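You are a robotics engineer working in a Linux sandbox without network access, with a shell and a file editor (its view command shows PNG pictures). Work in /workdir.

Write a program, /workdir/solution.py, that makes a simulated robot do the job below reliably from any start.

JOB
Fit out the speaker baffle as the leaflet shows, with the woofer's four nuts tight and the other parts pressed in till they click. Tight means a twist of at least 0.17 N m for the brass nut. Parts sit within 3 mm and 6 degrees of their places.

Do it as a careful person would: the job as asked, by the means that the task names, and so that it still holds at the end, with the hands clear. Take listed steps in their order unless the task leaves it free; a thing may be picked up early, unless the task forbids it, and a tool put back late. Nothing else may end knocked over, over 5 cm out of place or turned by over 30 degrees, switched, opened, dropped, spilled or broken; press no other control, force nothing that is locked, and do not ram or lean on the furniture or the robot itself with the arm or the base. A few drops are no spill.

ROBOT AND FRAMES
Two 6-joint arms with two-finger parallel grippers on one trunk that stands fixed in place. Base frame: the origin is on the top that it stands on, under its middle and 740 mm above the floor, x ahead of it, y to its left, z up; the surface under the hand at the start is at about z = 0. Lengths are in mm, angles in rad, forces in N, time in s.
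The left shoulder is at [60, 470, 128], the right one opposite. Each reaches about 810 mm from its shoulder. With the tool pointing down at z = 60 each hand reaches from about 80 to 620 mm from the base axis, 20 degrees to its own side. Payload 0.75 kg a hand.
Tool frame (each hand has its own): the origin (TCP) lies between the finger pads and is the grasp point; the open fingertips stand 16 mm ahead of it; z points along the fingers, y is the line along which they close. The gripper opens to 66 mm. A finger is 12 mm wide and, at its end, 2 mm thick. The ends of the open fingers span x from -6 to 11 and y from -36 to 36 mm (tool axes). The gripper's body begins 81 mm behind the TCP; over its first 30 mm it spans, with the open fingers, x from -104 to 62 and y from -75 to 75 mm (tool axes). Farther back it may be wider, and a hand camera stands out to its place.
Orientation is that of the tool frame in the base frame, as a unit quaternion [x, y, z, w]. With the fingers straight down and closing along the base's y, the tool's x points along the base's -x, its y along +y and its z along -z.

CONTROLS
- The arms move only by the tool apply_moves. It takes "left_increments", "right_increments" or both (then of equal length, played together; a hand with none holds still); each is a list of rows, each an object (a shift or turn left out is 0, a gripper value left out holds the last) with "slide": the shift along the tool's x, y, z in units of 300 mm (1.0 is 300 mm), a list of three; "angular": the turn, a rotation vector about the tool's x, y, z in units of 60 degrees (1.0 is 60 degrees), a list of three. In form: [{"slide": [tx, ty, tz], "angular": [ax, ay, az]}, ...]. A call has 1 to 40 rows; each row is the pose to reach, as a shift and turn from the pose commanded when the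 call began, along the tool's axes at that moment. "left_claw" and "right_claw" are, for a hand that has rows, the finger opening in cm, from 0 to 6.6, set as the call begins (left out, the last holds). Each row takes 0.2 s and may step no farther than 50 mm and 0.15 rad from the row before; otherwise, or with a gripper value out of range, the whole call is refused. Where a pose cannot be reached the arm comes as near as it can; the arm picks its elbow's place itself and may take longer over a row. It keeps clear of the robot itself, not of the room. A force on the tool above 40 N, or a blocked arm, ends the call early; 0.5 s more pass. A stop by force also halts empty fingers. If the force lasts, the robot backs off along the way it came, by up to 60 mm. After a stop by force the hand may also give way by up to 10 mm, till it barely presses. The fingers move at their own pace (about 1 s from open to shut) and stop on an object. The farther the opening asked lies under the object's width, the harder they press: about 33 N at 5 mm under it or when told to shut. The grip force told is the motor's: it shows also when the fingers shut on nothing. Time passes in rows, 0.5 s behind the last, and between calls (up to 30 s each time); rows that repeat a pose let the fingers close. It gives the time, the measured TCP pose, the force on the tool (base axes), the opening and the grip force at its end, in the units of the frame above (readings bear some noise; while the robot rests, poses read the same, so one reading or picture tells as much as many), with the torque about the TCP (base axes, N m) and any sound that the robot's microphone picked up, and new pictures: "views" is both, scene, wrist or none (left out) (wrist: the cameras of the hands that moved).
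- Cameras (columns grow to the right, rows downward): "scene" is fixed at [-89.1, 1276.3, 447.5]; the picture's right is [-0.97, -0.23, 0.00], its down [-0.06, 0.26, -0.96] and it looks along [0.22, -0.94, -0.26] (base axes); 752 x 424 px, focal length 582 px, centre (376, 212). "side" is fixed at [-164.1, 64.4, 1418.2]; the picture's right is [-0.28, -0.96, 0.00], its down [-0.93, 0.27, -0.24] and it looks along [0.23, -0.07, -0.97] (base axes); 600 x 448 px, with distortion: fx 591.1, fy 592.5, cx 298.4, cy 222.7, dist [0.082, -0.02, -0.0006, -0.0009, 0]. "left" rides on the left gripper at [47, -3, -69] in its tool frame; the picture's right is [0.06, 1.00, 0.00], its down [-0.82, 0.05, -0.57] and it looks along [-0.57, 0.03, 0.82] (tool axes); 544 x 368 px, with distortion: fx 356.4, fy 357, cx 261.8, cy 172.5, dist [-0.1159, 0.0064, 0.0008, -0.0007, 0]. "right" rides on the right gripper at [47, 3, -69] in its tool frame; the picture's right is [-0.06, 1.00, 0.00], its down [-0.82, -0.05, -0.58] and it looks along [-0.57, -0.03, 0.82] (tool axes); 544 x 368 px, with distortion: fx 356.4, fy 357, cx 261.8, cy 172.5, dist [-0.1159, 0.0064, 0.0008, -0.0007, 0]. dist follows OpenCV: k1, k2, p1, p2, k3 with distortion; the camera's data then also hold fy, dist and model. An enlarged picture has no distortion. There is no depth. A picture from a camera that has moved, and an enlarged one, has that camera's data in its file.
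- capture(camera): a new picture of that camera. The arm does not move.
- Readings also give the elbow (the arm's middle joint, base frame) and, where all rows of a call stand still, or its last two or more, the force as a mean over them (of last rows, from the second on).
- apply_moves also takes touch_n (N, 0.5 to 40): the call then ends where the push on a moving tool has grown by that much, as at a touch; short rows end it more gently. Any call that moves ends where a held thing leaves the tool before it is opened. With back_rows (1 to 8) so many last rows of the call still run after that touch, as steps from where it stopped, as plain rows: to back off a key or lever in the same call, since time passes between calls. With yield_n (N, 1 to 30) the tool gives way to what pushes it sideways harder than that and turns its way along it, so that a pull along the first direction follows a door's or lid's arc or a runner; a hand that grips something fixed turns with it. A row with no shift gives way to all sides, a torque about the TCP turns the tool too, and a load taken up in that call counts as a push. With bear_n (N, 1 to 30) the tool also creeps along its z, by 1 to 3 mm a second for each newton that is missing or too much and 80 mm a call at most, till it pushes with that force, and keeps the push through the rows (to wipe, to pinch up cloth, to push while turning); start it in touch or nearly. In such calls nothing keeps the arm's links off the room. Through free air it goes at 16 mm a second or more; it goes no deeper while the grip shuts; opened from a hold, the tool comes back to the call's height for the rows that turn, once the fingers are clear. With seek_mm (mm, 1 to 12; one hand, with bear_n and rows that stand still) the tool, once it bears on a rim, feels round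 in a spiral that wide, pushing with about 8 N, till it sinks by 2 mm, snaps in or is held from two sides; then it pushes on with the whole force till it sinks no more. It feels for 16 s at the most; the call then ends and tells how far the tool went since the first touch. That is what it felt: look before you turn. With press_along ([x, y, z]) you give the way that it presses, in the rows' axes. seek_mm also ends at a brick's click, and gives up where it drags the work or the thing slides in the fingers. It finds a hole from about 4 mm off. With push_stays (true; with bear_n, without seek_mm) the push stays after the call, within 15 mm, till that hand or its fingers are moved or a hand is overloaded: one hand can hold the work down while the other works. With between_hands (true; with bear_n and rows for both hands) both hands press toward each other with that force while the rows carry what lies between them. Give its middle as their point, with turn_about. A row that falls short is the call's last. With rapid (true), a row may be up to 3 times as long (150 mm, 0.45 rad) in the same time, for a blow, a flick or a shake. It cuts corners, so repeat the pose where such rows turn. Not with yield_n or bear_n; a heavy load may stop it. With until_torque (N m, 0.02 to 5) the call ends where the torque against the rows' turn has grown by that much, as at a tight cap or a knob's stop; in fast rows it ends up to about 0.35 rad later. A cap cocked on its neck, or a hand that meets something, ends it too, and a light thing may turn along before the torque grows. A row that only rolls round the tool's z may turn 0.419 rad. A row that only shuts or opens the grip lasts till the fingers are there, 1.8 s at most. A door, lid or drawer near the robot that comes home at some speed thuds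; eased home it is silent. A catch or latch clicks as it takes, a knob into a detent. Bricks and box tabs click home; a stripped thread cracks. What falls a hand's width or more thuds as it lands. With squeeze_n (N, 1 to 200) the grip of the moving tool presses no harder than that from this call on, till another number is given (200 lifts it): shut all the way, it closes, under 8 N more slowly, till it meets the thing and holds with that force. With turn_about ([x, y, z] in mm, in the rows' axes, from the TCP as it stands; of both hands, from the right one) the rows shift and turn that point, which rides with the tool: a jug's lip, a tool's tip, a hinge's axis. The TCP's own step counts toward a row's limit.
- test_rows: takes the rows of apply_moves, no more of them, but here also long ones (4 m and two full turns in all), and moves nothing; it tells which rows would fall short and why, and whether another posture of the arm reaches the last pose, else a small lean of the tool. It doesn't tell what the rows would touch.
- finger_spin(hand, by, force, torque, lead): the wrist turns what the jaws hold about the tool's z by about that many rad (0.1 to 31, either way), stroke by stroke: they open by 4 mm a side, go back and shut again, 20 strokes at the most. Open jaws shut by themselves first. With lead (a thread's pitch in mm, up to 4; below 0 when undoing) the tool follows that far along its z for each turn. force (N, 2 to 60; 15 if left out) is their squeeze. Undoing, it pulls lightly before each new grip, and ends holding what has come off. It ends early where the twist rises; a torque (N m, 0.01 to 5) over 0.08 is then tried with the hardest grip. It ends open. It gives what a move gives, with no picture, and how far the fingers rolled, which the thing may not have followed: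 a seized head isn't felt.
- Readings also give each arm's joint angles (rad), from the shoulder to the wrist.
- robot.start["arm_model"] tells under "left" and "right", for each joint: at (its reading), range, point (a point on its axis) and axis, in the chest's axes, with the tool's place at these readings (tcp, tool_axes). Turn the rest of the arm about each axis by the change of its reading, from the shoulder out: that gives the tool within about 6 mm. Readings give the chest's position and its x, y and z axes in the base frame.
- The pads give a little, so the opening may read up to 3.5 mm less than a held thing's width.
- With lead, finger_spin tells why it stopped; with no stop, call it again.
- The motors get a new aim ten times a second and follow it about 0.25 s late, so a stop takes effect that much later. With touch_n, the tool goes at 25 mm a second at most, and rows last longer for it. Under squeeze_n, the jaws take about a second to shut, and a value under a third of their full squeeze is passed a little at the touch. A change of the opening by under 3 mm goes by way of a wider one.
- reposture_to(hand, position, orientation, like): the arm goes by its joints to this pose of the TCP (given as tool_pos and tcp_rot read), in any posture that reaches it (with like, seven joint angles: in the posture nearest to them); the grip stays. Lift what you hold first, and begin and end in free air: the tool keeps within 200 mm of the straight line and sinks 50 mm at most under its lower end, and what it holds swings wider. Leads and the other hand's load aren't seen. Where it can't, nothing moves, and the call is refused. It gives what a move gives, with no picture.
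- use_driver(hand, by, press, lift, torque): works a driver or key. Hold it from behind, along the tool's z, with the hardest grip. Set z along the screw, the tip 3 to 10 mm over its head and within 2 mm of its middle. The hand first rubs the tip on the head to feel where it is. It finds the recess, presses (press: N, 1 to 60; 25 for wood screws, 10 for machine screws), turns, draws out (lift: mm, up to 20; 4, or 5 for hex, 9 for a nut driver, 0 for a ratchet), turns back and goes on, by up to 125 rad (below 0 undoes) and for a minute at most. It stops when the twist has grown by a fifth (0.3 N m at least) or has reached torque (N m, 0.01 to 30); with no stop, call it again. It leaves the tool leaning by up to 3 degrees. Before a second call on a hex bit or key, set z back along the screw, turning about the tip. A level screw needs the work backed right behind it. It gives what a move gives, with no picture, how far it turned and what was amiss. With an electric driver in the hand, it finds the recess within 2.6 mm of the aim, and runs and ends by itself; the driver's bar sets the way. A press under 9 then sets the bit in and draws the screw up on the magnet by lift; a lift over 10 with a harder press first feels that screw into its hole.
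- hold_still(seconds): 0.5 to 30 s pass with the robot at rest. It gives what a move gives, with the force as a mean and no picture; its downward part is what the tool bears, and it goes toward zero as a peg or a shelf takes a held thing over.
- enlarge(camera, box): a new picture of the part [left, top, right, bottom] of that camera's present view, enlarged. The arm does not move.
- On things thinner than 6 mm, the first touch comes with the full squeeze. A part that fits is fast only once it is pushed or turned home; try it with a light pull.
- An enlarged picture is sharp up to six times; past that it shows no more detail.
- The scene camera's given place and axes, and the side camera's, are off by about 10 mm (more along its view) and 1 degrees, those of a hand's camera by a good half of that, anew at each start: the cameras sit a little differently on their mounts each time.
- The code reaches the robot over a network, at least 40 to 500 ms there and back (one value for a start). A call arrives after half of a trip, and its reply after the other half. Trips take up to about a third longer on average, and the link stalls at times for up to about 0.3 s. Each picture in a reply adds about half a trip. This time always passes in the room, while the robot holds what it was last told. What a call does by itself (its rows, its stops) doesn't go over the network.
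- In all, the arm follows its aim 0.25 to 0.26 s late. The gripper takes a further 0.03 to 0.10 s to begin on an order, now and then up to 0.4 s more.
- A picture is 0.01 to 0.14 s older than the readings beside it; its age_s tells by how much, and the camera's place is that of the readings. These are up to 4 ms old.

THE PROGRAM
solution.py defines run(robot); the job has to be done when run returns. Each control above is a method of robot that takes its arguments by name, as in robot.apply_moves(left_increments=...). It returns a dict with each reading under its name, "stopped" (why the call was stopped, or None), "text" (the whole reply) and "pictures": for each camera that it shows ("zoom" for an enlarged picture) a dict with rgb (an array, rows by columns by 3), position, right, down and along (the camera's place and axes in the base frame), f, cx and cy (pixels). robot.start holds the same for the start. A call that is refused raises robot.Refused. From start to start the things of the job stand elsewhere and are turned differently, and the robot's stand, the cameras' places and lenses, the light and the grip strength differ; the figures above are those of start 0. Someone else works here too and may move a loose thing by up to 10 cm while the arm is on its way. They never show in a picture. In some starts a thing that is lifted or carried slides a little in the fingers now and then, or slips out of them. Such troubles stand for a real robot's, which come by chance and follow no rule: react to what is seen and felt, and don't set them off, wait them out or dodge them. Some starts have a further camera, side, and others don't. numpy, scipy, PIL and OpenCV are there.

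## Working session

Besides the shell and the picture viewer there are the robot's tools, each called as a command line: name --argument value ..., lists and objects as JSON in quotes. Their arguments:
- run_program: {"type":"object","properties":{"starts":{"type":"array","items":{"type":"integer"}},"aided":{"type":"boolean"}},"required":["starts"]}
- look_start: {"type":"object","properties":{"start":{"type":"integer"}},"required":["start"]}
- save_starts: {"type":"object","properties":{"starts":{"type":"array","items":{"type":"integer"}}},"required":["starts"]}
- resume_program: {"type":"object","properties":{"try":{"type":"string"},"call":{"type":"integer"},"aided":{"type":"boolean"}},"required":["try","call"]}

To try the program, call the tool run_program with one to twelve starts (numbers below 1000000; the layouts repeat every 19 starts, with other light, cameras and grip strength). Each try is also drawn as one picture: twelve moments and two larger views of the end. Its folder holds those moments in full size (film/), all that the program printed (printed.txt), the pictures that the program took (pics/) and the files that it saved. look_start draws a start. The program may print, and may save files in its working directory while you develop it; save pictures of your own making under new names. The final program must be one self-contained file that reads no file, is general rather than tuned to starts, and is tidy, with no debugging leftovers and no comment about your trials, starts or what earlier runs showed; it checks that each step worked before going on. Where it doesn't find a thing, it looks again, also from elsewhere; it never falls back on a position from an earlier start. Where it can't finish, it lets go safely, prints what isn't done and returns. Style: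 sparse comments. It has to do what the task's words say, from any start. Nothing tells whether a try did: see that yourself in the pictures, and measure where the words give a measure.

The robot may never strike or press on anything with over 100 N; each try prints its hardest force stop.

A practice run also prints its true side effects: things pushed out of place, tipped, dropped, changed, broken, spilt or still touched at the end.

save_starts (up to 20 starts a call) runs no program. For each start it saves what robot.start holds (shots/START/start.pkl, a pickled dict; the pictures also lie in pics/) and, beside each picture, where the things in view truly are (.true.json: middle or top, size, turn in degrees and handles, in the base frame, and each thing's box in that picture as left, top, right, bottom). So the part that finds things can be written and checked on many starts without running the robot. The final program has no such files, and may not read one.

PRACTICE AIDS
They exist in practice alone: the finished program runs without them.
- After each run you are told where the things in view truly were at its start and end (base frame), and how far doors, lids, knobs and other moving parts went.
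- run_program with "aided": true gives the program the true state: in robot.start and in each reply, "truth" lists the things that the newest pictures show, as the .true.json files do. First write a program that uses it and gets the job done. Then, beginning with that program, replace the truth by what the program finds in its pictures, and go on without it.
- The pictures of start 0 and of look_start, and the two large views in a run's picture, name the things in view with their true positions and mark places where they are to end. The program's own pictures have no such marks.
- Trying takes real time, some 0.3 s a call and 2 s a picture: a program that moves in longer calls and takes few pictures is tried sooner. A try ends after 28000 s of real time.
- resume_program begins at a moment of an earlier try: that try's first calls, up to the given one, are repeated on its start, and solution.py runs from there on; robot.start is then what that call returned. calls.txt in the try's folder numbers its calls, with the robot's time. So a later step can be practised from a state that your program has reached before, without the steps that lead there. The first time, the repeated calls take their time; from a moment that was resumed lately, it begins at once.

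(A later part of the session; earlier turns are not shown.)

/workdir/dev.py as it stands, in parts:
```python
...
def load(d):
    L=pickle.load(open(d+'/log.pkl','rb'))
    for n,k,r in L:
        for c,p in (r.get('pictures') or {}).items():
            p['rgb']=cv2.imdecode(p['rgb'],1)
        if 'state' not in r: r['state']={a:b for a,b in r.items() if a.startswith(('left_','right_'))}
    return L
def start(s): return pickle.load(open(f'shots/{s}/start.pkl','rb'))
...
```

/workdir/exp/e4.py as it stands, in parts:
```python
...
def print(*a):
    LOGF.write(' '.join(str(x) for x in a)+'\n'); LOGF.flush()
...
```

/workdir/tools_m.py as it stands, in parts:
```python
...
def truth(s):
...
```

```bash
cd /workdir; cat tmp/v1.py; echo ------; cat exp/e4.py; echo -----; cat dev.py mont.py
```

```text
exec(open('/workdir/src/a_math.py').read()); exec(open('/workdir/src/b_shape.py').read())
class View:
    def __init__(self, picture):
        self.rgb = picture['rgb']
        self.tone = np.sqrt(self.rgb.astype(np.float32) + 4) * 16
        R = np.column_stack([picture['right'], picture['down'], picture['along']])
        self.pose = Pose(Rotation.from_matrix(R).as_matrix(), picture['position'])
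        self.f = vec(picture['f'], picture.get('fy', picture['f']))
        self.centre = vec(picture['cx'], picture['cy']) - 0.5
        self.dist = np.array(picture.get('dist', np.zeros(5)), float)
        self.size = vec(*self.rgb.shape[1::-1])
        self.blind = np.zeros(self.rgb.shape[:2], bool)
    def lens(self, X):
        xy = X[..., :2] / np.maximum(X[..., 2:], 1.0)
        x, y = xy[..., 0], xy[..., 1]
        r2 = np.minimum(x * x + y * y, 2.0)
        k1, k2, p1, p2, _ = self.dist
        gain = 1 + k1 * r2 + k2 * r2 * r2
        return np.stack([x * gain + 2 * p1 * x * y + p2 * (r2 + 2 * x * x), y * gain + 2 * p2 * x * y + p1 * (r2 + 2 * y * y)], -1) * self.f + self.centre
    def pixels(self, X): return self.lens(self.pose.inv() @ X)
    def sees(self, u, margin=2):
        ok = ((u > margin) & (u < self.size - 1 - margin)).all(-1)
        i = np.where(ok[..., None], u, 0).round().astype(int)
        return ok & ~self.blind[i[..., 1], i[..., 0]]
    def sample(self, u):
        u = u.astype(np.float32)
        return cv2.remap(self.tone, u[..., 0], u[..., 1], cv2.INTER_LINEAR, borderMode=cv2.BORDER_REPLICATE)
def edges(view, shape, pose, others=()):
    points, tangents = shape.outline(pose.inv() @ view.pose.p)
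    X, T = pose @ points, tangents @ pose.R.T
    u = view.pixels(X)
    ok = view.sees(u)
    for s, p in others:
        ok &= ~s.hides(p.inv() @ X, p.inv() @ view.pose.p, 1.5)
    X, T, u = X[ok], T[ok], u[ok]
    t = view.pixels(X + 0.01 * T) - u
    t /= np.linalg.norm(t, axis=1, keepdims=True) + 1e-12
    return X, u, t, points[ok]
def profiles(view, u, t, span):
    n = t[:, ::-1] * (1, -1)
    d = np.arange(-span - 2, span + 3)
    line = u[:, None] + d[:, None] * n[:, None]
    tone = sum(view.sample(line + k * t[:, None]) for k in (-1.5, 0, 1.5)) / 3
    step = np.linalg.norm(tone[:, 2:] - tone[:, :-2], axis=2) / 3.46
    a, b, c = step[:, :-2], step[:, 1:-1], step[:, 2:]
    peak = (b >= a) & (b > c) & view.sees(line[:, 2:-2], 1)
    where = d[2:-2] + 0.5 * (a - c) / np.minimum(a - 2 * b + c, -1e-6) * peak
    return n, where, peak * b ** 2 / (b ** 2 + 6.0 ** 2)
def fit(view, shape, pose, spans, info, others=(), prior=None):
    prior = prior or pose
    for span in spans:
        X, u, t, P = edges(view, shape, pose, others)
        if len(X) < 8: return pose, 0, 0, None
        n, where, power = profiles(view, u, t, span)
        G = np.stack([((view.pixels(X + 0.01 * e) - u) * n).sum(1) / 0.01 for e in np.eye(3)], 1)
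        J = np.hstack([G, np.cross(X - pose.p, G)])
        step, off = np.zeros(6), pose.minus(prior)
        for sigma in np.geomspace(span / 2, max(span / 6, 0.6), 5):
            miss = where - (J @ step)[:, None]
            w = power * np.exp(-0.5 * (miss / sigma) ** 2)
            total = w.sum(1)
            r = (w * miss).sum(1) / (total + 1e-9)
            w = total / (total + 0.2) / (sigma ** 2 + 1)
            H = J.T @ (J * w[:, None])
            step += np.linalg.solve(H + info, J.T @ (w * r) - info @ (off + step))
        pose = pose.nudged(step)
    miss = where - (J @ step)[:, None]
    hit = (power * np.exp(-0.5 * (miss / 1.0) ** 2)).max(1)
    return pose, hit.mean(), len(X), dict(H=H, r=r, w=w, n=n, u=u, P=P, hit=hit, G=G)
def draw(view, items, scale=1):
    im = view.rgb[:, :, ::-1].copy(); im[view.blind] = im[view.blind] // 2 + np.uint8([60, 0, 60])
    im = cv2.resize(im, None, fx=scale, fy=scale)
    for k,(s, p) in enumerate(items):
        for x, y in edges(view, s, p)[1]: cv2.circle(im, (int((x + .5) * scale * 8), int((y + .5) * scale * 8)), 7, [(0,0,255),(0,255,0),(255,0,255),(255,255,0)][k%4], -1, cv2.LINE_AA, 3)
    return im
------
import pickle
LOGF=open('out.txt','w')
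def print(*a):
    LOGF.write(' '.join(str(x) for x in a)+'\n'); LOGF.flush()
np.set_printoptions(precision=1,suppress=True,linewidth=160)
DOWN=np.diag([-1.,1,-1])
class Arm:
    def __init__(s,robot,side):
        s.robot,s.side=robot,side
        s.k=Linkage(robot.start['arm_model'][side],vec(0,0,128))
        s.slack=vec(3.5,17,10,2.5,6.5,4)*1e-3; s.lag=np.zeros(6); s.q=s.joints(robot.start); s.log=[]
    def joints(s,r): return np.array(r[s.side+'_joint angles'])[s.k.JOINTS]*s.k.signs
    def play(s,path,hold=1,comp=1.0,**k):
        q=s.q; lag=s.lag.copy(); c0=q+lag; inv=s.k.forward(c0).inv(); rows=[]
        for p in path:
            d=p-q; go=abs(d)>0.0008
            lag=np.where(go,np.sign(d)*s.slack*comp,lag); q=np.where(go,p,q)
            T=inv@s.k.forward(q+lag); rows.append({'slide':list(T.p/300),'angular':list(rotvec_of(T.R)/(60*DEG))})
        k[s.side+'_increments']=rows+rows[-1:]*hold
        r=s.robot.apply_moves(**k); q1=s.joints(r)
        s.log.append(dict(q0=s.q,q1=q1,want=path[-1],sent=q+lag-c0,lag0=s.lag.copy(),F=r[s.side+'_contact_force'],M=r[s.side+'_moment'],t=r['time']))
        moved=q1-s.q; s.lag=np.where(abs(moved)>0.0025,np.sign(moved)*s.slack,np.clip(q+lag-q1,-s.slack,s.slack)); s.q=q1
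        return r
    def go(s,T,step=25,**k):
        q=s.k.inverse(T); d=T.minus(s.k.forward(s.q)); n=int(max(norm(d[:3])/step,norm(d[3:])/.1,abs(q-s.q).max()/.1))+1
        return s.play([s.q+(q-s.q)*i/n for i in range(1,n+1)],**k)
def run(robot):
    rng=np.random.default_rng(0); logs={}; pics={}
    for h,sg in (('right',-1),('left',1)):
        a=Arm(robot,h)
        for base in ((330,sg*150,150),(250,sg*300,150)):
            T=Pose(DOWN,base); a.go(T)
            for i in range(7):
                T=Pose(DOWN,base+rng.normal(0,4,3)); es=[]
                for it in range(3):
                    a.go(T); es.append(T.minus(a.k.forward(a.q))[:3])
                r=robot.hold_still(seconds=1); q=a.joints(r); 
                print(h,*es,'drift',a.k.forward(q).p-a.k.forward(a.q).p); a.q=q
        a.go(Pose(DOWN,(200,sg*230,170)))
        for w in (66,44,22,6):
            r=a.go(Pose(DOWN,(200,sg*230,170)),views='wrist',hold=5,**{h+'_claw':w/10}); pics[h,w]=(r['pictures'][h],r[h+'_grip_width'])
            if w in (44,6): pics[h,w,'z']=(robot.enlarge(camera=h,box=[130,70,400,250] if w==44 else [200,90,330,180])['pictures']['zoom'],r[h+'_grip_width'])
        a.go(Pose(DOWN,(280,sg*470,250)))
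        logs[h]=a.log
    pickle.dump((logs,pics,robot.start['arm_model']),open('e4.pkl','wb'))
-----
import pickle,cv2,numpy as np,glob,json
from scipy.spatial.transform import Rotation as Rot
np.set_printoptions(precision=2,suppress=True,linewidth=170)
def load(d):
    L=pickle.load(open(d+'/log.pkl','rb'))
    for n,k,r in L:
        for c,p in (r.get('pictures') or {}).items():
            p['rgb']=cv2.imdecode(p['rgb'],1)
        if 'state' not in r: r['state']={a:b for a,b in r.items() if a.startswith(('left_','right_'))}
    return L
def start(s): return pickle.load(open(f'shots/{s}/start.pkl','rb'))
def tool(st,h): return np.array(st[h+'_tool_pos']),Rot.from_quat(st[h+'_tcp_rot']).as_matrix()
def thing(T,n): return [t for t in T if t['name']==n]
import sys,cv2,numpy as np
def mont(ims,out,cols=3,scale=1.0,labels=None):
    ims=[cv2.imread(i) if isinstance(i,str) else i for i in ims]
    H=max(i.shape[0] for i in ims);W=max(i.shape[1] for i in ims)
    o=[]
    for k,i in enumerate(ims):
        c=np.zeros((H,W,3),np.uint8); c[:i.shape[0],:i.shape[1]]=i
        if scale!=1: c=cv2.resize(c,None,fx=scale,fy=scale,interpolation=cv2.INTER_AREA if scale<1 else cv2.INTER_CUBIC)
        if labels: cv2.putText(c,str(labels[k]),(3,14),0,0.45,(0,255,255),1)
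        o.append(c)
    while len(o)%cols: o.append(np.zeros_like(o[0]))
    cv2.imwrite(out,np.vstack([np.hstack(o[i:i+cols]) for i in range(0,len(o),cols)]))
if __name__=='__main__':
    f=sys.argv[4:]
    mont(f,sys.argv[1],int(sys.argv[2]),float(sys.argv[3]),[x.split('/')[-1][:-4] for x in f])
```

```bash
cd /workdir; cat tmp/truth.txt | cut -c1-900 | head -60; cat tools_m.py | head -30; cat tmp/t2.py; echo ----; cat tmp/t5.py; echo ----; cat tmp/t6.py
```

```text
--- 0
   brass nut [196, 457, 10] -167.0 10 [-1.0, 20.0] 
   brass nut [141, 351, 9] 54.0 0 [0.0, 17.0] 
   brass nut [258, 485, 9] -165.0 0 [0.0, 17.0] 
   brass nut [260, 382, 18] -78.0 0 [9.0, 26.0] 
   crossover board [342, -140, 22] -90.0 0 [9.0, 35.0] 
   large capacitor [357, -285, 26] 50.0 0 [9.0, 43.0] 
   large coil [342, -210, 20] -90.0 0 [9.0, 31.0] 
   port tube [314, -362, 33] -6.0 0 [0.0, 66.0] 
   resistor [136, -248, 8] 1.0 0 [0.0, 15.0] 
   small capacitor [439, -3, 22] 18.0 0 [9.0, 35.0] 
   small coil [250, -274, 18] -165.0 0 [9.0, 27.0] 
   speaker baffle [315, 80, 29] -90.0 0 [9.0, 49.0] 
   speaker board [330, 80, 5] -90.0 0 [0.0, 9.0] 
   speaker leaflet [580, 50, 133] -93.0 0 [0.0, 265.0] 
   tweeter [121, -329, 16] -14.0 0 [0.0, 31.0] 
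   woofer [375, 345, 38] -86.0 0 [9.0, 67.0] 
--- 1
   brass nut [477, 150, 11] -87.0 90 [-5.0, 26.0] 
   brass nut [196, 389, 10] -9.0 9 [-1.0, 20.0] 
   brass nut [316, 465, 9] -83.0 0 [0.0, 17.0] 
   brass nut [288, 390, 18] -157.0 0 [9.0, 26.0] 
   crossover board [342, -190, 22] -90.0 0 [9.0, 35.0] 
   large capacitor [237, -440, 17] 165.0 0 [0.0, 34.0] 
   large coil [342, -260, 20] -90.0 0 [9.0, 31.0] 
   port tube [393, -338, 42] -83.0 0 [9.0, 75.0] 
   resistor [182, -324, 6] -66.0 90 [0.0, 12.0] 
   small capacitor [166, -366, 13] -60.0 0 [0.0, 26.0] 
   small coil [273, -368, 9] -169.0 0 [0.0, 18.0] 
   speaker baffle [315, 30, 29] -90.0 0 [9.0, 49.0] 
   speaker board [330, 30, 5] -90.0 0 [0.0, 9.0] 
   speaker leaflet [599, 50, 133] -92.0 0 [0.0, 265.0] 
   tweeter [413, -265, 25] -90.0 0 [9.0, 40.0] 
   woofer [375, 295, 38] -86.0 0 [9.0, 67.0] 
--- 2
   brass nut [128, 54, 9] 87.0 0 [0.0, 17.0] 
   brass nut [268, 431, 9] -26.0 0 [0.0, 17.0] 
   brass nut [83, 348, 9] 20.0 0 [0.0, 17.0] 
   brass nut [230, 386, 18] -118.0 0 [9.0, 26.0] 
   crossover board [292, -190, 22] -90.0 0 [9.0, 35.0] 
   large capacitor [435, -135, 11] 91.0 90 [-4.0, 26.0] 
   large coil [238, -364, 16] 42.0 16 [-3.0, 35.0] 
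   port tube [315, -325, 42] -90.0 0 [9.0, 75.0] 
   resistor [163, -369, 6] -152.0 90 [0.0, 12.0] 
   small capacitor [10, -306, 13] 118.0 0 [0.0, 26.0] 
   small coil [253, -257, 18] -128.0 0 [9.0, 27.0] 
   speaker baffle [265, 30, 29] -90.0 0 [9.0, 49.0] 
   speaker board [280, 30, 5] -90.0 0 [0.0, 9.0] 
   speaker leaflet [556, -5, 133] -90.0 0 [0.0, 265.0] 
   tweeter [363, -265, 25] -90.0 0 [9.0, 40.0] 
   woofer [325, 295, 38] -86.0 0 [9.0, 67.0] 
--- 3
   brass nut [197, 478, 18] -2.0 0 [9.0, 26.0] 
   brass nut [65, 607, 9] 178.0 0 [0.0, 17.0] 
   brass nut [389, 272, 18] -170.0 0 [9.0, 26.0] 
   brass nut [247, 555, 18] 121.0 0 [9.0, 26.0] 
   crossover board [292, -40, 22] -90.0 0 [9.0, 35.0] 
   large capacitor [245, -168, 26] -90.0 0 [9.0, 43.0] 
   large coil [250, -314, 11] 149.0 0 [0.0, 22.0] 
   port tube [33, -198, 33] -129.0 0 [0.0, 66.0] 
import pickle,json,glob,cv2,numpy as np
def truth(s):
    out={}
    for c in ['side','scene','left','right']:
        try: t=json.load(open(f'shots/{s}/pics/000_{c}.true.json'))
        except: continue
        for th in t['things']:
            out[(th['name'],tuple(th['centre']))]=th
    return list(out.values())
import sys; sys.path.insert(0,'/workdir')
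from dev import *
exec(open('/workdir/tmp/v1.py').read())
F=[o for run in ('runs/006_start14','runs/006_start2') for o in pickle.load(open(run+'/fits.pkl','rb')) if o['sc']>0.72 and o['N']>150]
# shape refinement, poses marginalised
C=[((-81,0),52),((42,60),17),((34,-12),22)]
A=np.zeros((11,11));bb=np.zeros(11)
for o in F:
    d=o['d'];P=d['P'];R,p=o['P'];G=d['G']@R
    Js=np.zeros((len(P),11))
    for k,(c,r) in enumerate(C):
        m=abs(np.hypot(*(P[:,:2]-c).T)-r)<0.01
        Js[m,3*k:3*k+2]=G[m,:2]; Js[m,3*k+2]=(G[m,:2]*(P[m,:2]-c)/r).sum(1)
    m=abs(abs(P[:,1])-95)<.01; Js[m,9]=G[m,1]*np.sign(P[m,1])
    Jp=np.hstack([G,np.cross(P,G)]); w=d['w']
    Hp=Jp.T@(Jp*w[:,None]); X=Js.T@(Jp*w[:,None])
    A+=Js.T@(Js*w[:,None])-X@np.linalg.solve(Hp,X.T); bb+=Js.T@(w*d['r'])-X@np.linalg.solve(Hp,Jp.T@(w*d['r']))
print(np.linalg.solve(A+1e-3*np.eye(11),bb))
print(np.mean([np.sqrt((o['d']['w']*o['d']['r']**2).sum()/o['d']['w'].sum()) for o in F]))
def chain(model,q):
    T=Pose(); fr=[]
    for j in range(7):
        a=np.array(model['axis'][j],float); pt=np.array(model['point'][j])+(0,0,128)
        if norm(a)<.5: continue
        a=unit(a); fr.append((T@pt,T.R@a))
        R=spin(a*(q[j]-model['at'][j])); T=T@Pose(R,pt-R@pt)
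    return T@Pose(Rotation.from_matrix(np.array(model['tool_axes']).T).as_matrix(),np.array(model['tcp'])+(0,0,128)),fr
for run in ('runs/006_start14','runs/006_start2'):
    L=load(run); am=L[0][2]['arm_model']
    for h in ('right','left'):
        O=[o for o in pickle.load(open(run+'/fits.pkl','rb')) if o['sc']>0.72 and o['N']>150 and o['h']==h]
        rows=[];rhs=[];W=[];fk=[]
        for o in O:
            q=o['state'][h+'_joint angles']; T,fr=chain(am[h],q); tp,tR=tool(o['state'],h); fk.append(T.minus(Pose(tR,tp)))
            cam=Pose(*o['cam']); true=Pose(*o['true']); P=Pose(*o['P']); tc=true@P.inv()@cam
            e=tc.minus(cam)
            Jj=np.array([np.r_[np.cross(a,cam.p-p),a] for p,a in fr]).T
            Jc=np.zeros((6,6)); Jc[:3,:3]=tR; Jc[3:,3:]=tR
            m=[(fr[1][0]*.3+fr[2][0]*.7,1.0,1),((fr[2][0]+fr[4][0])/2,.8,2),(fr[4][0]*.55+tp*.45,1.0,5)]
            tau=np.array([sum(np.cross(c-p,(0,0,-9.81e-3*w))@a for c,w,l in m if l>=j) for j,(p,a) in enumerate(fr)])
            Jb=np.zeros((6,4)); Jb[:3,:3]=np.eye(3); Jb[:,3]=np.r_[np.cross(UP,cam.p-true.p),UP]
            o.update(e=e,Jj=Jj,Jc=Jc,tau=tau,Jb=Jb,q=q)
            M=np.eye(6); dv=P.p-cam.p; M[:3,3:]=np.array([[0,dv[2],-dv[1]],[-dv[2],0,dv[0]],[dv[1],-dv[0],0]])
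            cov=np.linalg.inv(M.T@o['H']@M)+np.diag([.3**2]*3+[.001**2]*3); o['L']=np.linalg.cholesky(np.linalg.inv(cov)).T; o['M']=M
        print(run,h,'fk mean',np.mean(fk,0)[:3],'sd',np.std(fk,0)[:3])
        for name,f,sd in (('cam+joint',lambda o:np.hstack([o['Jj'],o['Jc'],o['Jb']]),[.03]*6+[4]*3+[.01]*3+[.3,.3,1,.005]),
              ('+sag',lambda o:np.hstack([o['Jj'],o['Jc'],o['Jb'],(o['Jj']*o['tau'])[:,1:5]]),[.03]*6+[4]*3+[.01]*3+[.3,.3,1,.005]+[.01,.01,.05,.05]),
              ('+sag+lash',lambda o:np.hstack([o['Jj'],o['Jc'],o['Jb'],(o['Jj']*o['tau'])[:,1:5],(o['Jj']*np.tanh(o['tau']/.03))[:,3:5]]),[.03]*6+[4]*3+[.01]*3+[.3,.3,1,.005]+[.01,.01,.05,.05]+[.02]*2)):
            A=np.vstack([o['L']@f(o) for o in O]+[np.diag(1/np.array(sd))]); y=np.concatenate([o['L']@o['e'] for o in O]+[np.zeros(len(sd))])
            x=np.linalg.lstsq(A,y,rcond=None)[0]
            res=np.array([o['M']@(o['e']-f(o)@x) for o in O])
            print('  ',name,'chi',round(np.std(A@x-y),2),'res at baffle',res.std(0)[:3],res.std(0)[3:]/DEG)
            print('      dq',x[:6]/DEG,'cam',x[6:9],x[9:12]/DEG,'b',x[12:15],'rest',x[16:]/DEG)
        o=O[0]
----
import sys; sys.path.insert(0,'/workdir')
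from dev import *; from mont import mont
exec(open('/workdir/tmp/v1.py').read())
sets=[]
def mount(pic,st,h):
    p,R=tool(st,h); v=View(pic); return Pose(R,p).inv()@v.pose
M={h:mount(start(0)['pictures'][h],start(0),h) for h in ('left','right')}
for h in M: M[h].p=vec(47,-3 if h=='left' else 3,-69)
for run in ('runs/007_start14','runs/007_start6'):
    logs,pics,am=pickle.load(open(run+'/e4.pkl','rb'))
    for h in M: sets.append((h,[(View(v[0]),k[1]) for k,v in sorted(pics.items(),key=lambda kv:-kv[0][1]) if k[0]==h]))
for s in range(19):
    d=start(s)
    for h in M: sets.append((h,[(View(d['pictures'][h]),66)]))
def pts(x,w):
    xa,za,xb,zb,s2,t,s3x,s3y,gap,s2y=x; P=[];T=[]
    for sg in (1,-1):
        y=w/2+gap
        for a,b,n in ((vec(xa,y,za),vec(xb,y,zb),8),(vec(xb,y,zb),vec(xb-s2*35,y+s2y*35,zb-35),16),(vec(xa,y+t,za),vec(xa+s3x*22,y+t+s3y*22,za-22),16)):
            a=a*(1,sg,1);b=b*(1,sg,1); P.append(a+np.outer(np.linspace(.1,.9,n),b-a)); T.append(np.tile(unit(b-a),(n,1)))
    return np.vstack(P),np.vstack(T)
x=np.array([10.4,14,.5,14,0.18,1.6,0.2,0.44,0.,0.04])
def shape(x,w):
    s=Shape(); s.edge(*pts(x,w)); return s
offs=[]
for h,vs in sets:
    v=vs[0][0]; v.pose=M[h]; g=v.rgb.max(2).astype(np.float32); g=cv2.GaussianBlur(np.log(g+8),(0,0),2)
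    P,T=pts(x,66); best=None
    for o in itertools.product(np.arange(-12,13,1.5),np.arange(-12,13,1.5),np.arange(-12,13,2.)):
        u=v.pixels(P+o); t=v.pixels(P+o+T*.01)-u; n=t[:,::-1]*(1,-1); n/=np.linalg.norm(n,axis=1,keepdims=True)
        if best is None: sgn=np.sign((n*(u-np.where(np.arange(80)[:,None]<40,u[:40].mean(0),u[40:].mean(0)))).sum(1))[:,None]
        a=np.clip(u+4*n*sgn,0,v.size-1).astype(int); b=np.clip(u-4*n*sgn,0,v.size-1).astype(int)
        sc=np.clip(g[a[:,1],a[:,0]]-g[b[:,1],b[:,0]],-1,.7).mean()
        if best is None or sc>best[0]: best=(sc,o)
    offs.append(np.r_[best[1],0,0,0.])
offs=np.array(offs)
def proj(v,h,o,P):
    v.pose=Pose(spin(o[3:])@M[h].R,M[h].p-o[:3]); return v.pixels(P)
for span in (14,10,8,8,6,6,4,4,4,3,3,3,3,3,3):
    n_=len(sets); A=np.zeros((10+6*n_,)*2); b=np.zeros(10+6*n_); rs=[]
    for k,(h,vs) in enumerate(sets):
        for v,w in vs:
            P,T=pts(x,w); u=proj(v,h,offs[k],P); t=proj(v,h,offs[k],P+.01*T)-u; t/=np.linalg.norm(t,axis=1,keepdims=True)
            z=v.f[0]/356; n,where,power=profiles(v,u,t,int(span*z)); power=power**4
            wt=power*np.exp(-.5*(where/(span*z/2.5))**2); tot=wt.sum(1); r=(wt*where).sum(1)/(tot+1e-9); ww=tot/(tot+.2)/(1+(r/(span*z/4))**2)/z**2*(1 if len(vs)>1 else .3)*v.sees(u)
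            J=np.zeros((len(P),10+6*n_))
            for i in range(10): d=np.zeros(10); d[i]=1e-3; J[:,i]=((proj(v,h,offs[k],pts(x+d,w)[0])-u)*n).sum(1)/1e-3
            for i in range(6): d=np.zeros(6); d[i]=1e-4; J[:,10+6*k+i]=((proj(v,h,offs[k]+d,P)-u)*n).sum(1)/1e-4
            A+=J.T@(J*ww[:,None]); b+=J.T@(ww*r); rs.append(np.sqrt((ww*r*r).sum()/ww.sum())/z)
    pr=np.r_[np.full(10,1e-3),np.tile([1/16]*3+[1/.007**2]*3,n_)]*.25
    st=np.linalg.solve(A+np.diag(pr),b-pr*np.r_[np.zeros(10),offs.ravel()]); x+=st[:10]; offs+=st[10:].reshape(-1,6)
    print(span,x,np.median(rs))
print(offs[4:].std(0)[:3],offs[4:].std(0)[3:]/DEG,abs(offs[4:]).max(0)[:3]); print(offs[:4,:3],offs[:4,3:]/DEG, offs[4::2].mean(0)[:3],offs[5::2].mean(0)[:3])
for h in M: print(h,M[h].R.T)
ims=[]
for k in (0,3):
    h,vs=sets[k]
    for v,w in vs[:6]:
        proj(v,h,offs[k],P); ims.append(draw(v,[(shape(x,w),Pose())]))
mont(ims,'tmp/m.png',6,.55)
----
import sys; sys.path.insert(0,'/workdir')
from dev import *; from mont import mont
exec(open('/workdir/tmp/v1.py').read())
p=1.5
def lathe(*rods):
    s=Shape()
    for r in rods: s.rod(*r,pitch=p)
    return s
def woofer(x):
    s=Shape().block((62,62),0,x[0],pitch=2)
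    for i,j in itertools.product((-1,1),repeat=2): s.ring(x[1],x[0],(i*x[2],j*x[2]),1.5)
    s.rod(x[3],x[4],x[5],pitch=2).rod(x[6],x[5],58,rims=(1,),pitch=2).ring(x[7],x[8],pitch=2)
    s.rods+=[(0,0,48,3,10),(0,0,38,10,20),(0,0,28,20,38)]
    return s
def xo(x):
    s=Shape().block((27,87),0,x[0],pitch=2)
    s.rod(x[1],x[0],26,(0,x[2]),(1,),1.5).rod(x[3],x[0],x[4],(0,x[5]),(1,),1.5)
    s.rod(x[6],x[0],x[7],(0,x[8]),(1,),2).ring(x[9],x[7],(0,x[8]),2).rod(x[10],x[0],x[7],(0,x[11]),(1,),2).ring(x[12],x[7],(0,x[11]),2)
    s.block((x[13],x[14]),x[0],x[15],(0,x[16]),(1,),2).frame((x[17],x[18]),x[15],(0,x[16]),2)
    return s
DEF={'brass nut':(lambda x:lathe((x[0],0,x[1]),(x[2],x[3],17)).ring(x[4],17,pitch=1).ring(x[5],0,pitch=1),[7.5,5,10.8,6,3,3.8],17),
'port tube':(lambda x:lathe((x[0],0,x[1]),(x[2],x[1],x[3]),(x[4],x[3],66)).ring(x[5],66,pitch=p).ring(x[5],0,pitch=p),[16.5,14,19.5,17,17,14],66),
'tweeter':(lambda x:lathe((x[0],0,x[1]),(26,x[1],x[2]),(x[3],x[2],x[4]),(x[5],x[4],31)),[21,6,9,19,27,17.5],31),
'large coil':(lambda x:lathe((21,0,x[0]),(x[1],x[0],22-x[0]),(21,22-x[0],22)).ring(x[2],22,pitch=1),[2,19.5,4.5],22),
'small coil':(lambda x:lathe((15,0,x[0]),(x[1],x[0],18-x[0]),(15,18-x[0],18)).ring(x[2],18,pitch=1),[2,13.5,3.5],18),
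'large capacitor':(lambda x:lathe((x[0],0,x[1]),(11,x[1],x[3])).ring(x[2],34,pitch=p),[11,8,8.8,33.5],34),
'small capacitor':(lambda x:lathe((x[0],0,x[1]),(8,x[1],x[3])).ring(x[2],26,pitch=p),[8,8,6.3,25.5],26),
'woofer':(woofer,[3,3.5,53,27,36,54,25,54,4],58),
'crossover board':(xo,[10,4.5,64,3.5,22,18,14,16,-20,11.5,11,-48,8.5,23,9,15,-75,20.5,6.5],26)}
def edge_maps(v,sh):
    t=cv2.resize(v.tone,None,fx=1/sh,fy=1/sh,interpolation=cv2.INTER_AREA)
    gx,gy=cv2.Sobel(t,-1,1,0)/8,cv2.Sobel(t,-1,0,1)/8
    a,b,m=(gx*gx-gy*gy).sum(2),2*(gx*gy).sum(2),(gx*gx+gy*gy).sum(2)
    return np.array([cv2.GaussianBlur((a*math.cos(k*math.pi/4)+b*math.sin(k*math.pi/4))/(m+40),(0,0),.8) for k in range(8)],np.float32)
def coarse(v,s,poses,sh,W):
    E=np.pad(edge_maps(v,sh),((0,0),(W,W),(W,W))); win=np.lib.stride_tricks.sliding_window_view(E,(2*W+1,2*W+1),(1,2)); out=[]
    for P in poses:
        pts,T=s.outline(P.inv()@v.pose.p); X=P@pts; u=v.pixels(X); t=v.pixels(X+.01*T@P.R.T)-u
        k=(np.round(np.arctan2(t[:,0],-t[:,1])/(math.pi/8)).astype(int))%8; i=np.round((u+.5)/sh-.5).astype(int); ok=(i>=0).all(1)&(i[:,0]<win.shape[2])&(i[:,1]<win.shape[1])
        S=win[k[ok],i[ok,1],i[ok,0]].sum(0); y,x=np.unravel_index(S.argmax(),S.shape)
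        d=np.linalg.norm(P.p-v.pose.p)/v.f[0]*sh
        out.append((S.max(),P.shifted(v.pose.R@vec((x-W)*d,(y-W)*d,0))))
    return sorted(out,key=lambda o:-o[0])
data={}
for run in glob.glob('runs/005_*')+['runs/006_start14','runs/006_start2']:
    L=load(run); T0=L[0][2]['truth']
    for n,k,r in L:
        if n!='enlarge': continue
        v=View(r['pictures']['zoom'])
        cand=[t for t in r['truth'] if t['name'] in DEF or t['name']=='resistor']
        t=min(cand,key=lambda t:norm(v.pixels(np.array(t['centre']))-v.size/2))
        if '006' in run: t=thing(T0,'crossover board')[0]
        if t['name'] in DEF: data.setdefault(t['name'],[]).append((v,t))
ims=[]
for name,(f,x,H) in DEF.items():
    x=np.array(x,float); s=f(x); items=[]
    for v,t in data[name]:
        Rs=[spin(UP*(t['yaw']+d)*DEG) for d in ((-6,-3,0,3,6) if name in('woofer','crossover board') else (0,))] if t['tilt']==0 else [spin(UP*a*DEG)@spin(EX*t['tilt']*DEG) for a in range(0,360,10)]
        poses=[Pose(R,np.array(t['centre'])-R[:,2]*H/2+v.pose.axis*dz) for R in Rs for dz in (-16,-8,0,8)]
        sh=max(2,round(v.f[0]/norm(np.array(t['centre'])-v.pose.p)*1.0))
        best=max((fit(v,s,P,(12,8,5),np.diag([1/100]*3+[1/.05**2]*3)) for _,P in coarse(v,s,poses,sh,25)[:4]),key=lambda r:r[1]*r[2])
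        items.append([v,best[0],best[1]])
    for span in (12,10,8,6,5,4,4,3):
        A=np.eye(len(x))*.05; b=np.zeros(len(x)); s=f(x)
        for it in items:
            v=it[0]; it[1],it[2],N,d=fit(v,s,it[1],(span,),np.diag([1/100]*3+[1/.05**2]*3))
            P=d['P']; G=d['G']@it[1].R; eye=it[1].inv()@v.pose.p; Js=np.zeros((N,len(x)))
            from scipy.spatial import cKDTree
            for i in range(len(x)):
                dx=np.zeros(len(x)); dx[i]=1e-3; Q=f(x+dx).outline(eye)[0]; dist,j=cKDTree(Q).query(P); Js[:,i]=((Q[j]-P)*G).sum(1)/1e-3*(dist<5e-3)
            Jp=np.hstack([G,np.cross(P,G)]); w=d['w']; Hp=Jp.T@(Jp*w[:,None])+np.diag([1e-3]*3+[10]*3); X=Js.T@(Jp*w[:,None])
            A+=Js.T@(Js*w[:,None])-X@np.linalg.solve(Hp,X.T); b+=Js.T@(w*d['r'])-X@np.linalg.solve(Hp,Jp.T@(w*d['r']))
        x+=np.clip(np.linalg.solve(A,b),-1,1)
    print(name,x,[round(i[2],2) for i in items])
    for v,P,sc in items[1:3] if name!='crossover board' else items[2:6:3]:
        im=draw(v,[(f(x),P)]); c=v.pixels(P@vec(0,0,H/2)).astype(int); r=int(min(184,v.f[0]/norm(P.p-v.pose.p)*(H*.6+12 if name not in('woofer','crossover board') else 200)))
        im=np.pad(im,((r,r),(r,r),(0,0)))[c[1]:c[1]+2*r,c[0]:c[0]+2*r]; ims.append(cv2.resize((255*(im/255)**.7).astype(np.uint8),(320,320)))
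mont(ims,'tmp/m.png',6,1)
```

View /workdir/start0/pics/000_side.png

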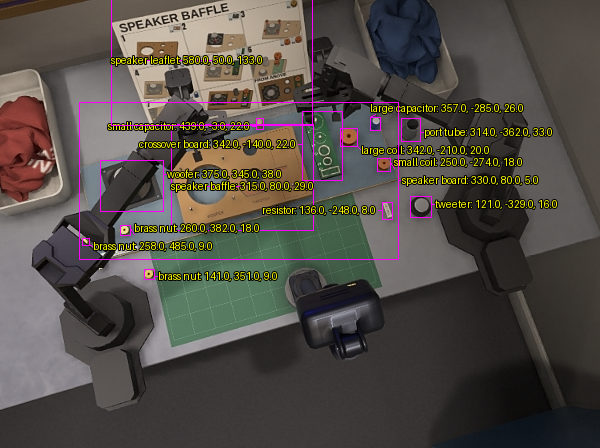

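View /workdir/tmp/leaf.png

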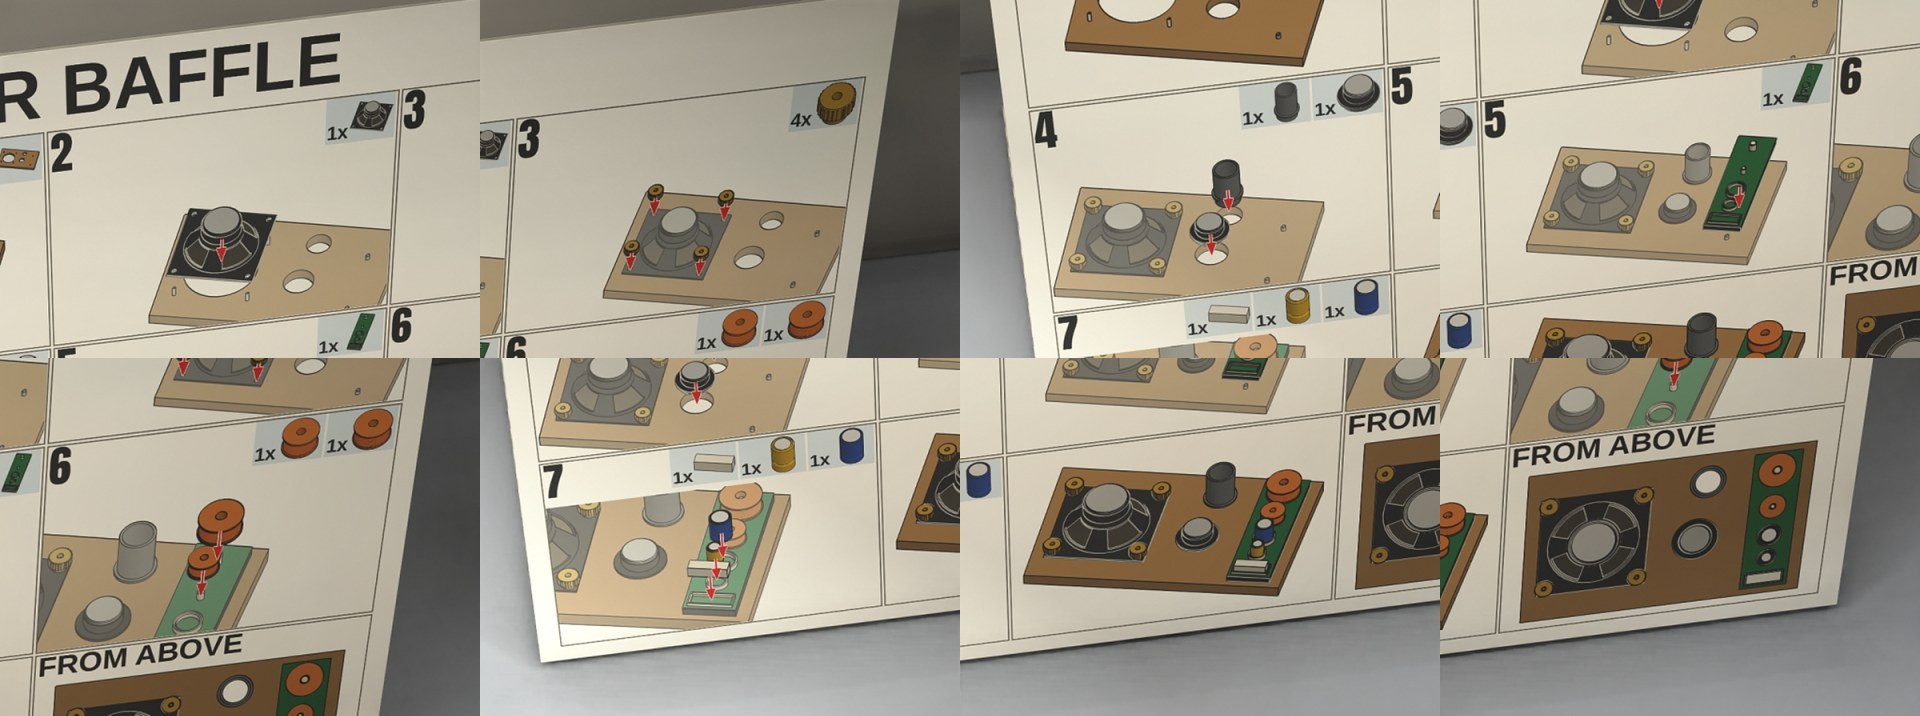

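```bash
cd /workdir; python3 - <<'E'
from tools_m import truth
ab={'brass nut':'N','crossover board':'X','large capacitor':'C','small capacitor':'c','large coil':'L','small coil':'l','port tube':'P','resistor':'R','speaker baffle':'B','tweeter':'T','woofer':'W'}
for s in range(19):
    o=[]
    for t in sorted(truth(s),key=lambda t:ab.get(t['name'],'')):
        if t['name'] not in ab: continue
        a=ab[t['name']]; c=t['centre']
        o.append(f"{a}{c[0]:.0f},{c[1]:.0f}"+(f"^{t['tilt']:.0f}" if t['tilt'] else '')+(f"@{t['yaw']:.0f}" if a in 'BXW' else ''))
    print(s,' '.join(o))
E
cat shots/0/pics/000_left.true.json | head -c 900; python3 -c "
import pickle;d=pickle.load(open('/workdir/shots/0/start.pkl','rb'));print(d['arm_model']['left']['range']); print(d['text'][:1500])"
```

```text
0 B315,80@-90 C357,-285 L342,-210 N196,457^10 N141,351 N258,485 N260,382 P314,-362 R136,-248 T121,-329 W375,345@-86 X342,-140@-90 c439,-3 l250,-274
1 B315,30@-90 C237,-440 L342,-260 N477,150^90 N196,389^9 N316,465 N288,390 P393,-338 R182,-324^90 T413,-265 W375,295@-86 X342,-190@-90 c166,-366 l273,-368
2 B265,30@-90 C435,-135^90 L238,-364^16 N128,54 N268,431 N83,348 N230,386 P315,-325 R163,-369^90 T363,-265 W325,295@-86 X292,-190@-90 c10,-306 l253,-257
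3 B265,180@-90 C245,-168 L250,-314 N197,478 N65,607 N389,272 N247,555 P33,-198 R303,-184 T363,-115 W325,445@-86 X292,-40@-90 c192,-226 l302,-135
4 B315,180@-90 C338,-195 L244,-280 N274,474 N167,608 N215,555 N327,542 P249,-180 R70,-184 T413,-115 W375,445@-86 X342,-40@-90 c451,60 l119,-162
5 B315,80@-90 C259,-321 L305,-207 N469,70 N213,373 N220,521 N225,477 P118,-317^94 R227,-203 T413,-215 W375,345@-86 X342,-140@-90 c258,-362 l252,-269
6 B315,80@-90 C448,-70 L255,-348 N452,225 N143,160 N215,419 N102,360 P327,-324 R124,-363 T337,-235 W375,345@-86 X342,-140@-90 c254,-283 l153,-271
7 B315,-20@-90 C399,-383 L338,-351 N467,30 N172,261 N146,317 N313,389^180 P223,-478^92 R165,-126 T413,-315 W375,245@-86 X342,-240@-90 c213,-355 l286,-414^20
8 B315,180@-90 C135,-176 L331,-139 N269,484 N175,555 N322,628 N289,558 P207,-256 R221,-176 T413,-115 W375,445@-86 X342,-40@-90 c336,-277 l462,87^30
9 B385,-238@-91 C241,-642 L342,-510 N276,71 N176,187 N163,93 N221,109 P350,-591 R294,-588 T413,-515 W375,45@-86 X342,-440@-90 c294,-519 l107,-613
10 B315,-220@-90 C241,-581 L342,-510 N94,135 N302,211 N206,70 N225,175 P365,-575 R288,-626 T413,-515 W375,45@-86 X369,-430@86 c218,-647 l93,-579
11 B315,80@-90 C467,-16 L342,-210 N210,453 N290,502 N168,361 N267,315 P387,-271 R306,-370 T224,-382 W375,345@-86 X342,-140@-90 c183,-275^90 l249,-284
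12 B265,-170@-90 C220,-578 L292,-460 N210,30 N178,185 N235,234 N71,181 P317,-543 R232,-525 T363,-465 W325,95@-86 X292,-390@-90 c208,-635 l102,-613
13 B315,-220@-90 C373,-528 L91,-605 N469,-143 N347,155 N117,169 N99,49 P284,-703 R361,-592 T229,-625 W375,45@-86 X342,-440@-90 c289,-500 l159,-293
14 B315,-20@-90 C335,-373 L342,-310 N440,-12 N172,348 N341,342 N215,380 P284,-464 R231,-404^30 T413,-315 W375,245@-86 X342,-240@-90 c464,-183 l156,-9
15 B315,-220@-90 C216,-628 L344,-530 N452,-65 N219,92 N278,249 N128,115 P305,-618 R161,-600 T462,-331^27 W346,86@-2 X342,-440@-90 c474,-417^90 l278,-505
16 B315,180@-90 C262,-225^90 L342,-110 N350,556 N129,78 N478,281 N253,492 P126,-177 R334,-166 T463,66^25 W375,445@-86 X342,-40@-90 c289,-155 l272,-263
17 B315,-220@-90 C339,-578 L305,-516 N137,-208 N103,161 N282,236 N237,63 P251,-708 R295,-580 T413,-515 W345,54@-178 X342,-440@-90 c185,-542^90
18 B265,230@-90 C245,-118 L292,-60 N124,600 N248,633 N317,596 N48,644 P173,-232^92 R108,275 T255,-227 W325,495@-86 X292,10@-90 c383,62 l180,-106
{"time_s": 0.0, "things": [{"name": "speaker baffle", "centre": [315.0, 80.0, 29.0], "size": [320.0, 190.0, 40.0], "yaw": -90.0, "tilt": 0, "foot_top_z": [9.0, 49.0], "box": [-37, -41, 376, 84]}, {"name": "woofer", "centre": [375.0, 345.0, 38.0], "size": [124.0, 124.0, 58.0], "yaw": -86.0, "tilt": 0, "foot_top_z": [9.0, 67.0], "box": [381, -41, 546, 102]}, {"name": "brass nut", "centre": [196.0, 457.0, 10.0], "size": [22.0, 22.0, 17.0], "yaw": -167.0, "tilt": 10, "foot_top_z": [-1.0, 20.0]}, {"name": "brass nut", "centre": [141.0, 351.0, 9.0], "size": [22.0, 22.0, 17.0], "yaw": 54.0, "tilt": 0, "foot_top_z": [0.0, 17.0]}, {"name": "brass nut", "centre": [258.0, 485.0, 9.0], "size": [22.0, 22.0, 17.0], "yaw": -165.0, "tilt": 0, "foot_top_z": [0.0, 17.0]},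 {"name": "brass nut", "centre": [260.0, 382.0, 18.0], "size": [22.0, 22.0, 17.0], "yaw": -78.0, "tilt": 0, "foot_top_z": [9.0, 26.0]}, [[-3.05433, 3.05433], [-1.81514, 1.22173], [0.0, 0.0], [0.03491, 3.10669], [-3.05433, 3.05433], [-1.8326, 2.19911], [-3.05433, 3.05433]]
time: 0.0
left_tool_pos: [318.7, 155.5, 269.6]
left_tcp_rot: [0.0, 1.0, 0.005, -0.003]
left_contact_force: [0.6, 0.1, 0.0]
left_moment: [0.01, -0.02, -0.01]
left_grip_width: 66.0
left_finger_force: 0.0
left_joint angles: [0.883, 0.19, 0.0, 1.185, 0.0, 1.778, 0.881]
left_elbow: [134.8, 378.6, 415.5]
right_tool_pos: [327.1, -135.6, 229.5]
right_tcp_rot: [-0.001, 1.0, -0.005, -0.004]
right_contact_force: [0.0, -0.1, -0.1]
right_moment: [0.0, -0.01, -0.01]
right_grip_width: 66.0
right_finger_force: 0.0
right_joint angles: [0.897, 0.248, 0.0, 1.239, -0.002, 1.667, 0.895]
right_elbow: [140.7, -368.6, 403.9]
chest position: [0.1, 0.0, 128.0]
chest axes: [[1.0, 0.0, 0.0], [0.0, 1.0, 0.0], [0.0, 0.0, 1.0]]
```

```bash
cd /workdir; python3 tmp/t2.py 2>&1 | grep -v "cam+joint" | cut -c1-200; python3 - <<'E'
from tools_m import truth
for s in range(19):
    T=truth(s); b=[t for t in T if t['name']=='speaker board'][0]; l=[t for t in T if 'leaflet' in t['name']][0]
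    print(s,b['centre'][:2],l['centre'],l['size'],l['yaw'],l['tilt'], [t['centre'][:2] for t in T if t['centre'][0]>b['centre'][0]+100 and t is not l])
E
```

```text
[-0.94 -0.03 -0.04 -0.02  0.06  0.18  0.03  0.05 -0.27 -0.03  0.  ]
0.3784694395825606
runs/006_start14 right fk mean [-0.08  0.07 -0.06] sd [0.29 0.25 0.31]
      dq [ 0.82  0.03 -0.2  -1.23 -1.12  3.89] cam [-3.95 -5.77  7.26] [ 0.21 -0.55  0.53] b [-0.68 -1.03 -5.97] rest []
   +sag chi 1.45 res at baffle [1.09 0.32 0.66] [0.15 0.17 0.11]
      dq [ 0.84 -0.32 -0.98 -1.28 -0.97  3.9 ] cam [-3.95 -5.79 10.49] [ 0.18 -0.45  0.54] b [-0.44 -0.61 -3.88] rest [0.03 0.18 1.01 0.68]
   +sag+lash chi 1.43 res at baffle [1.08 0.32 0.65] [0.15 0.17 0.11]
      dq [ 0.84 -0.34 -1.07 -1.28 -0.96  3.92] cam [-3.97 -5.78 10.56] [ 0.17 -0.46  0.52] b [-0.45 -0.64 -3.83] rest [0.03 0.2  0.94 0.4  0.02 0.04]
runs/006_start14 left fk mean [0.11 0.06 0.  ] sd [0.28 0.19 0.37]
      dq [ 0.01  0.25  0.52 -0.01 -0.93 -1.38] cam [-5.83  3.68  7.5 ] [-0.44  0.08  0.05] b [ 0.19 -0.4  -0.83] rest []
   +sag chi 1.67 res at baffle [1.04 0.42 0.96] [0.15 0.22 0.17]
      dq [ 0.02  0.47 -1.19 -0.06 -0.89 -1.39] cam [-5.81  3.68  7.32] [-0.4   0.12  0.04] b [ 0.02 -0.08 -0.78] rest [-0.01  0.37  0.75 -0.39]
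   +sag+lash chi 1.64 res at baffle [1.03 0.4  0.96] [0.15 0.21 0.17]
      dq [ 0.02  0.5  -1.2  -0.06 -0.87 -1.41] cam [-5.75  3.7   7.23] [-0.4   0.11  0.02] b [-0.01 -0.03 -0.77] rest [-0.01  0.37  1.08 -0.78 -0.03  0.1 ]
runs/006_start2 right fk mean [ 0.08 -0.   -0.14] sd [0.27 0.2  0.25]
      dq [ 1.57 -0.17 -0.18 -1.4  -2.47  0.38] cam [-1.67 -2.43  4.92] [0.1  0.2  0.04] b [-0.89 -1.8  -7.06] rest []
   +sag chi 1.57 res at baffle [0.52 0.83 0.88] [0.24 0.18 0.07]
      dq [ 1.58 -0.84 -0.01 -1.45 -2.32  0.34] cam [-1.71 -2.41  9.03] [0.08 0.32 0.07] b [-0.51 -0.86 -4.73] rest [ 0.04 -0.02  1.21  1.06]
   +sag+lash chi 1.55 res at baffle [0.5  0.8  0.89] [0.24 0.17 0.07]
      dq [ 1.59 -0.82  0.15 -1.45 -2.36  0.35] cam [-1.72 -2.44  8.89] [0.09 0.32 0.07] b [-0.5  -0.83 -4.7 ] rest [ 0.04 -0.05  1.16  1.7   0.01 -0.08]
runs/006_start2 left fk mean [ 0.02  0.04 -0.1 ] sd [0.32 0.23 0.32]
      dq [-0.4   0.38  0.23  1.97 -0.73  3.32] cam [ 3.07 -1.57 -4.72] [-0.22 -0.36 -0.32] b [-0.49  1.1  -2.36] rest []
   +sag chi 1.4 res at baffle [0.39 0.4  0.64] [0.33 0.4  0.12]
      dq [-0.36 -0.27  1.01  1.92 -0.56  3.36] cam [ 2.67 -1.64 -0.42] [-0.22 -0.16 -0.34] b [0.01 0.03 0.03] rest [ 0.04 -0.17  1.4   1.04]
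   +sag+lash chi 1.39 res at baffle [0.4  0.41 0.64] [0.33 0.4  0.12]
      dq [-0.36 -0.27  0.92  1.91 -0.56  3.36] cam [ 2.65 -1.65 -0.37] [-0.22 -0.16 -0.36] b [0.01 0.04 0.11] rest [ 0.04 -0.15  1.49  1.13 -0.02 -0.03]
0 [330.0, 80.0] [580.0, 50.0, 133.0] [420.0, 193.0, 265.0] -93.0 0 [[439.0, -3.0]]
1 [330.0, 30.0] [599.0, 50.0, 133.0] [420.0, 193.0, 265.0] -92.0 0 [[477.0, 150.0]]
2 [280.0, 30.0] [556.0, -5.0, 133.0] [420.0, 193.0, 265.0] -90.0 0 [[435.0, -135.0]]
3 [280.0, 180.0] [534.0, 215.0, 133.0] [420.0, 193.0, 265.0] -93.0 0 [[389.0, 272.0]]
4 [330.0, 180.0] [590.0, 196.0, 133.0] [420.0, 193.0, 265.0] -90.0 0 [[451.0, 60.0]]
5 [330.0, 80.0] [595.0, 80.0, 133.0] [420.0, 193.0, 265.0] -90.0 0 [[469.0, 70.0]]
6 [330.0, 80.0] [591.0, 114.0, 133.0] [420.0, 193.0, 265.0] -89.0 0 [[452.0, 225.0], [448.0, -70.0]]Traceback (most recent call last):
  File "<stdin>", line 3, in <module>
IndexError: list index out of range
```

```bash
cd /workdir; python3 mont.py tmp/m.png 2 1.2 shots/16/pics/000_scene.png shots/8/pics/000_scene.png shots/15/pics/000_scene.png shots/18/pics/000_scene.png
```

```text
(no output)
```

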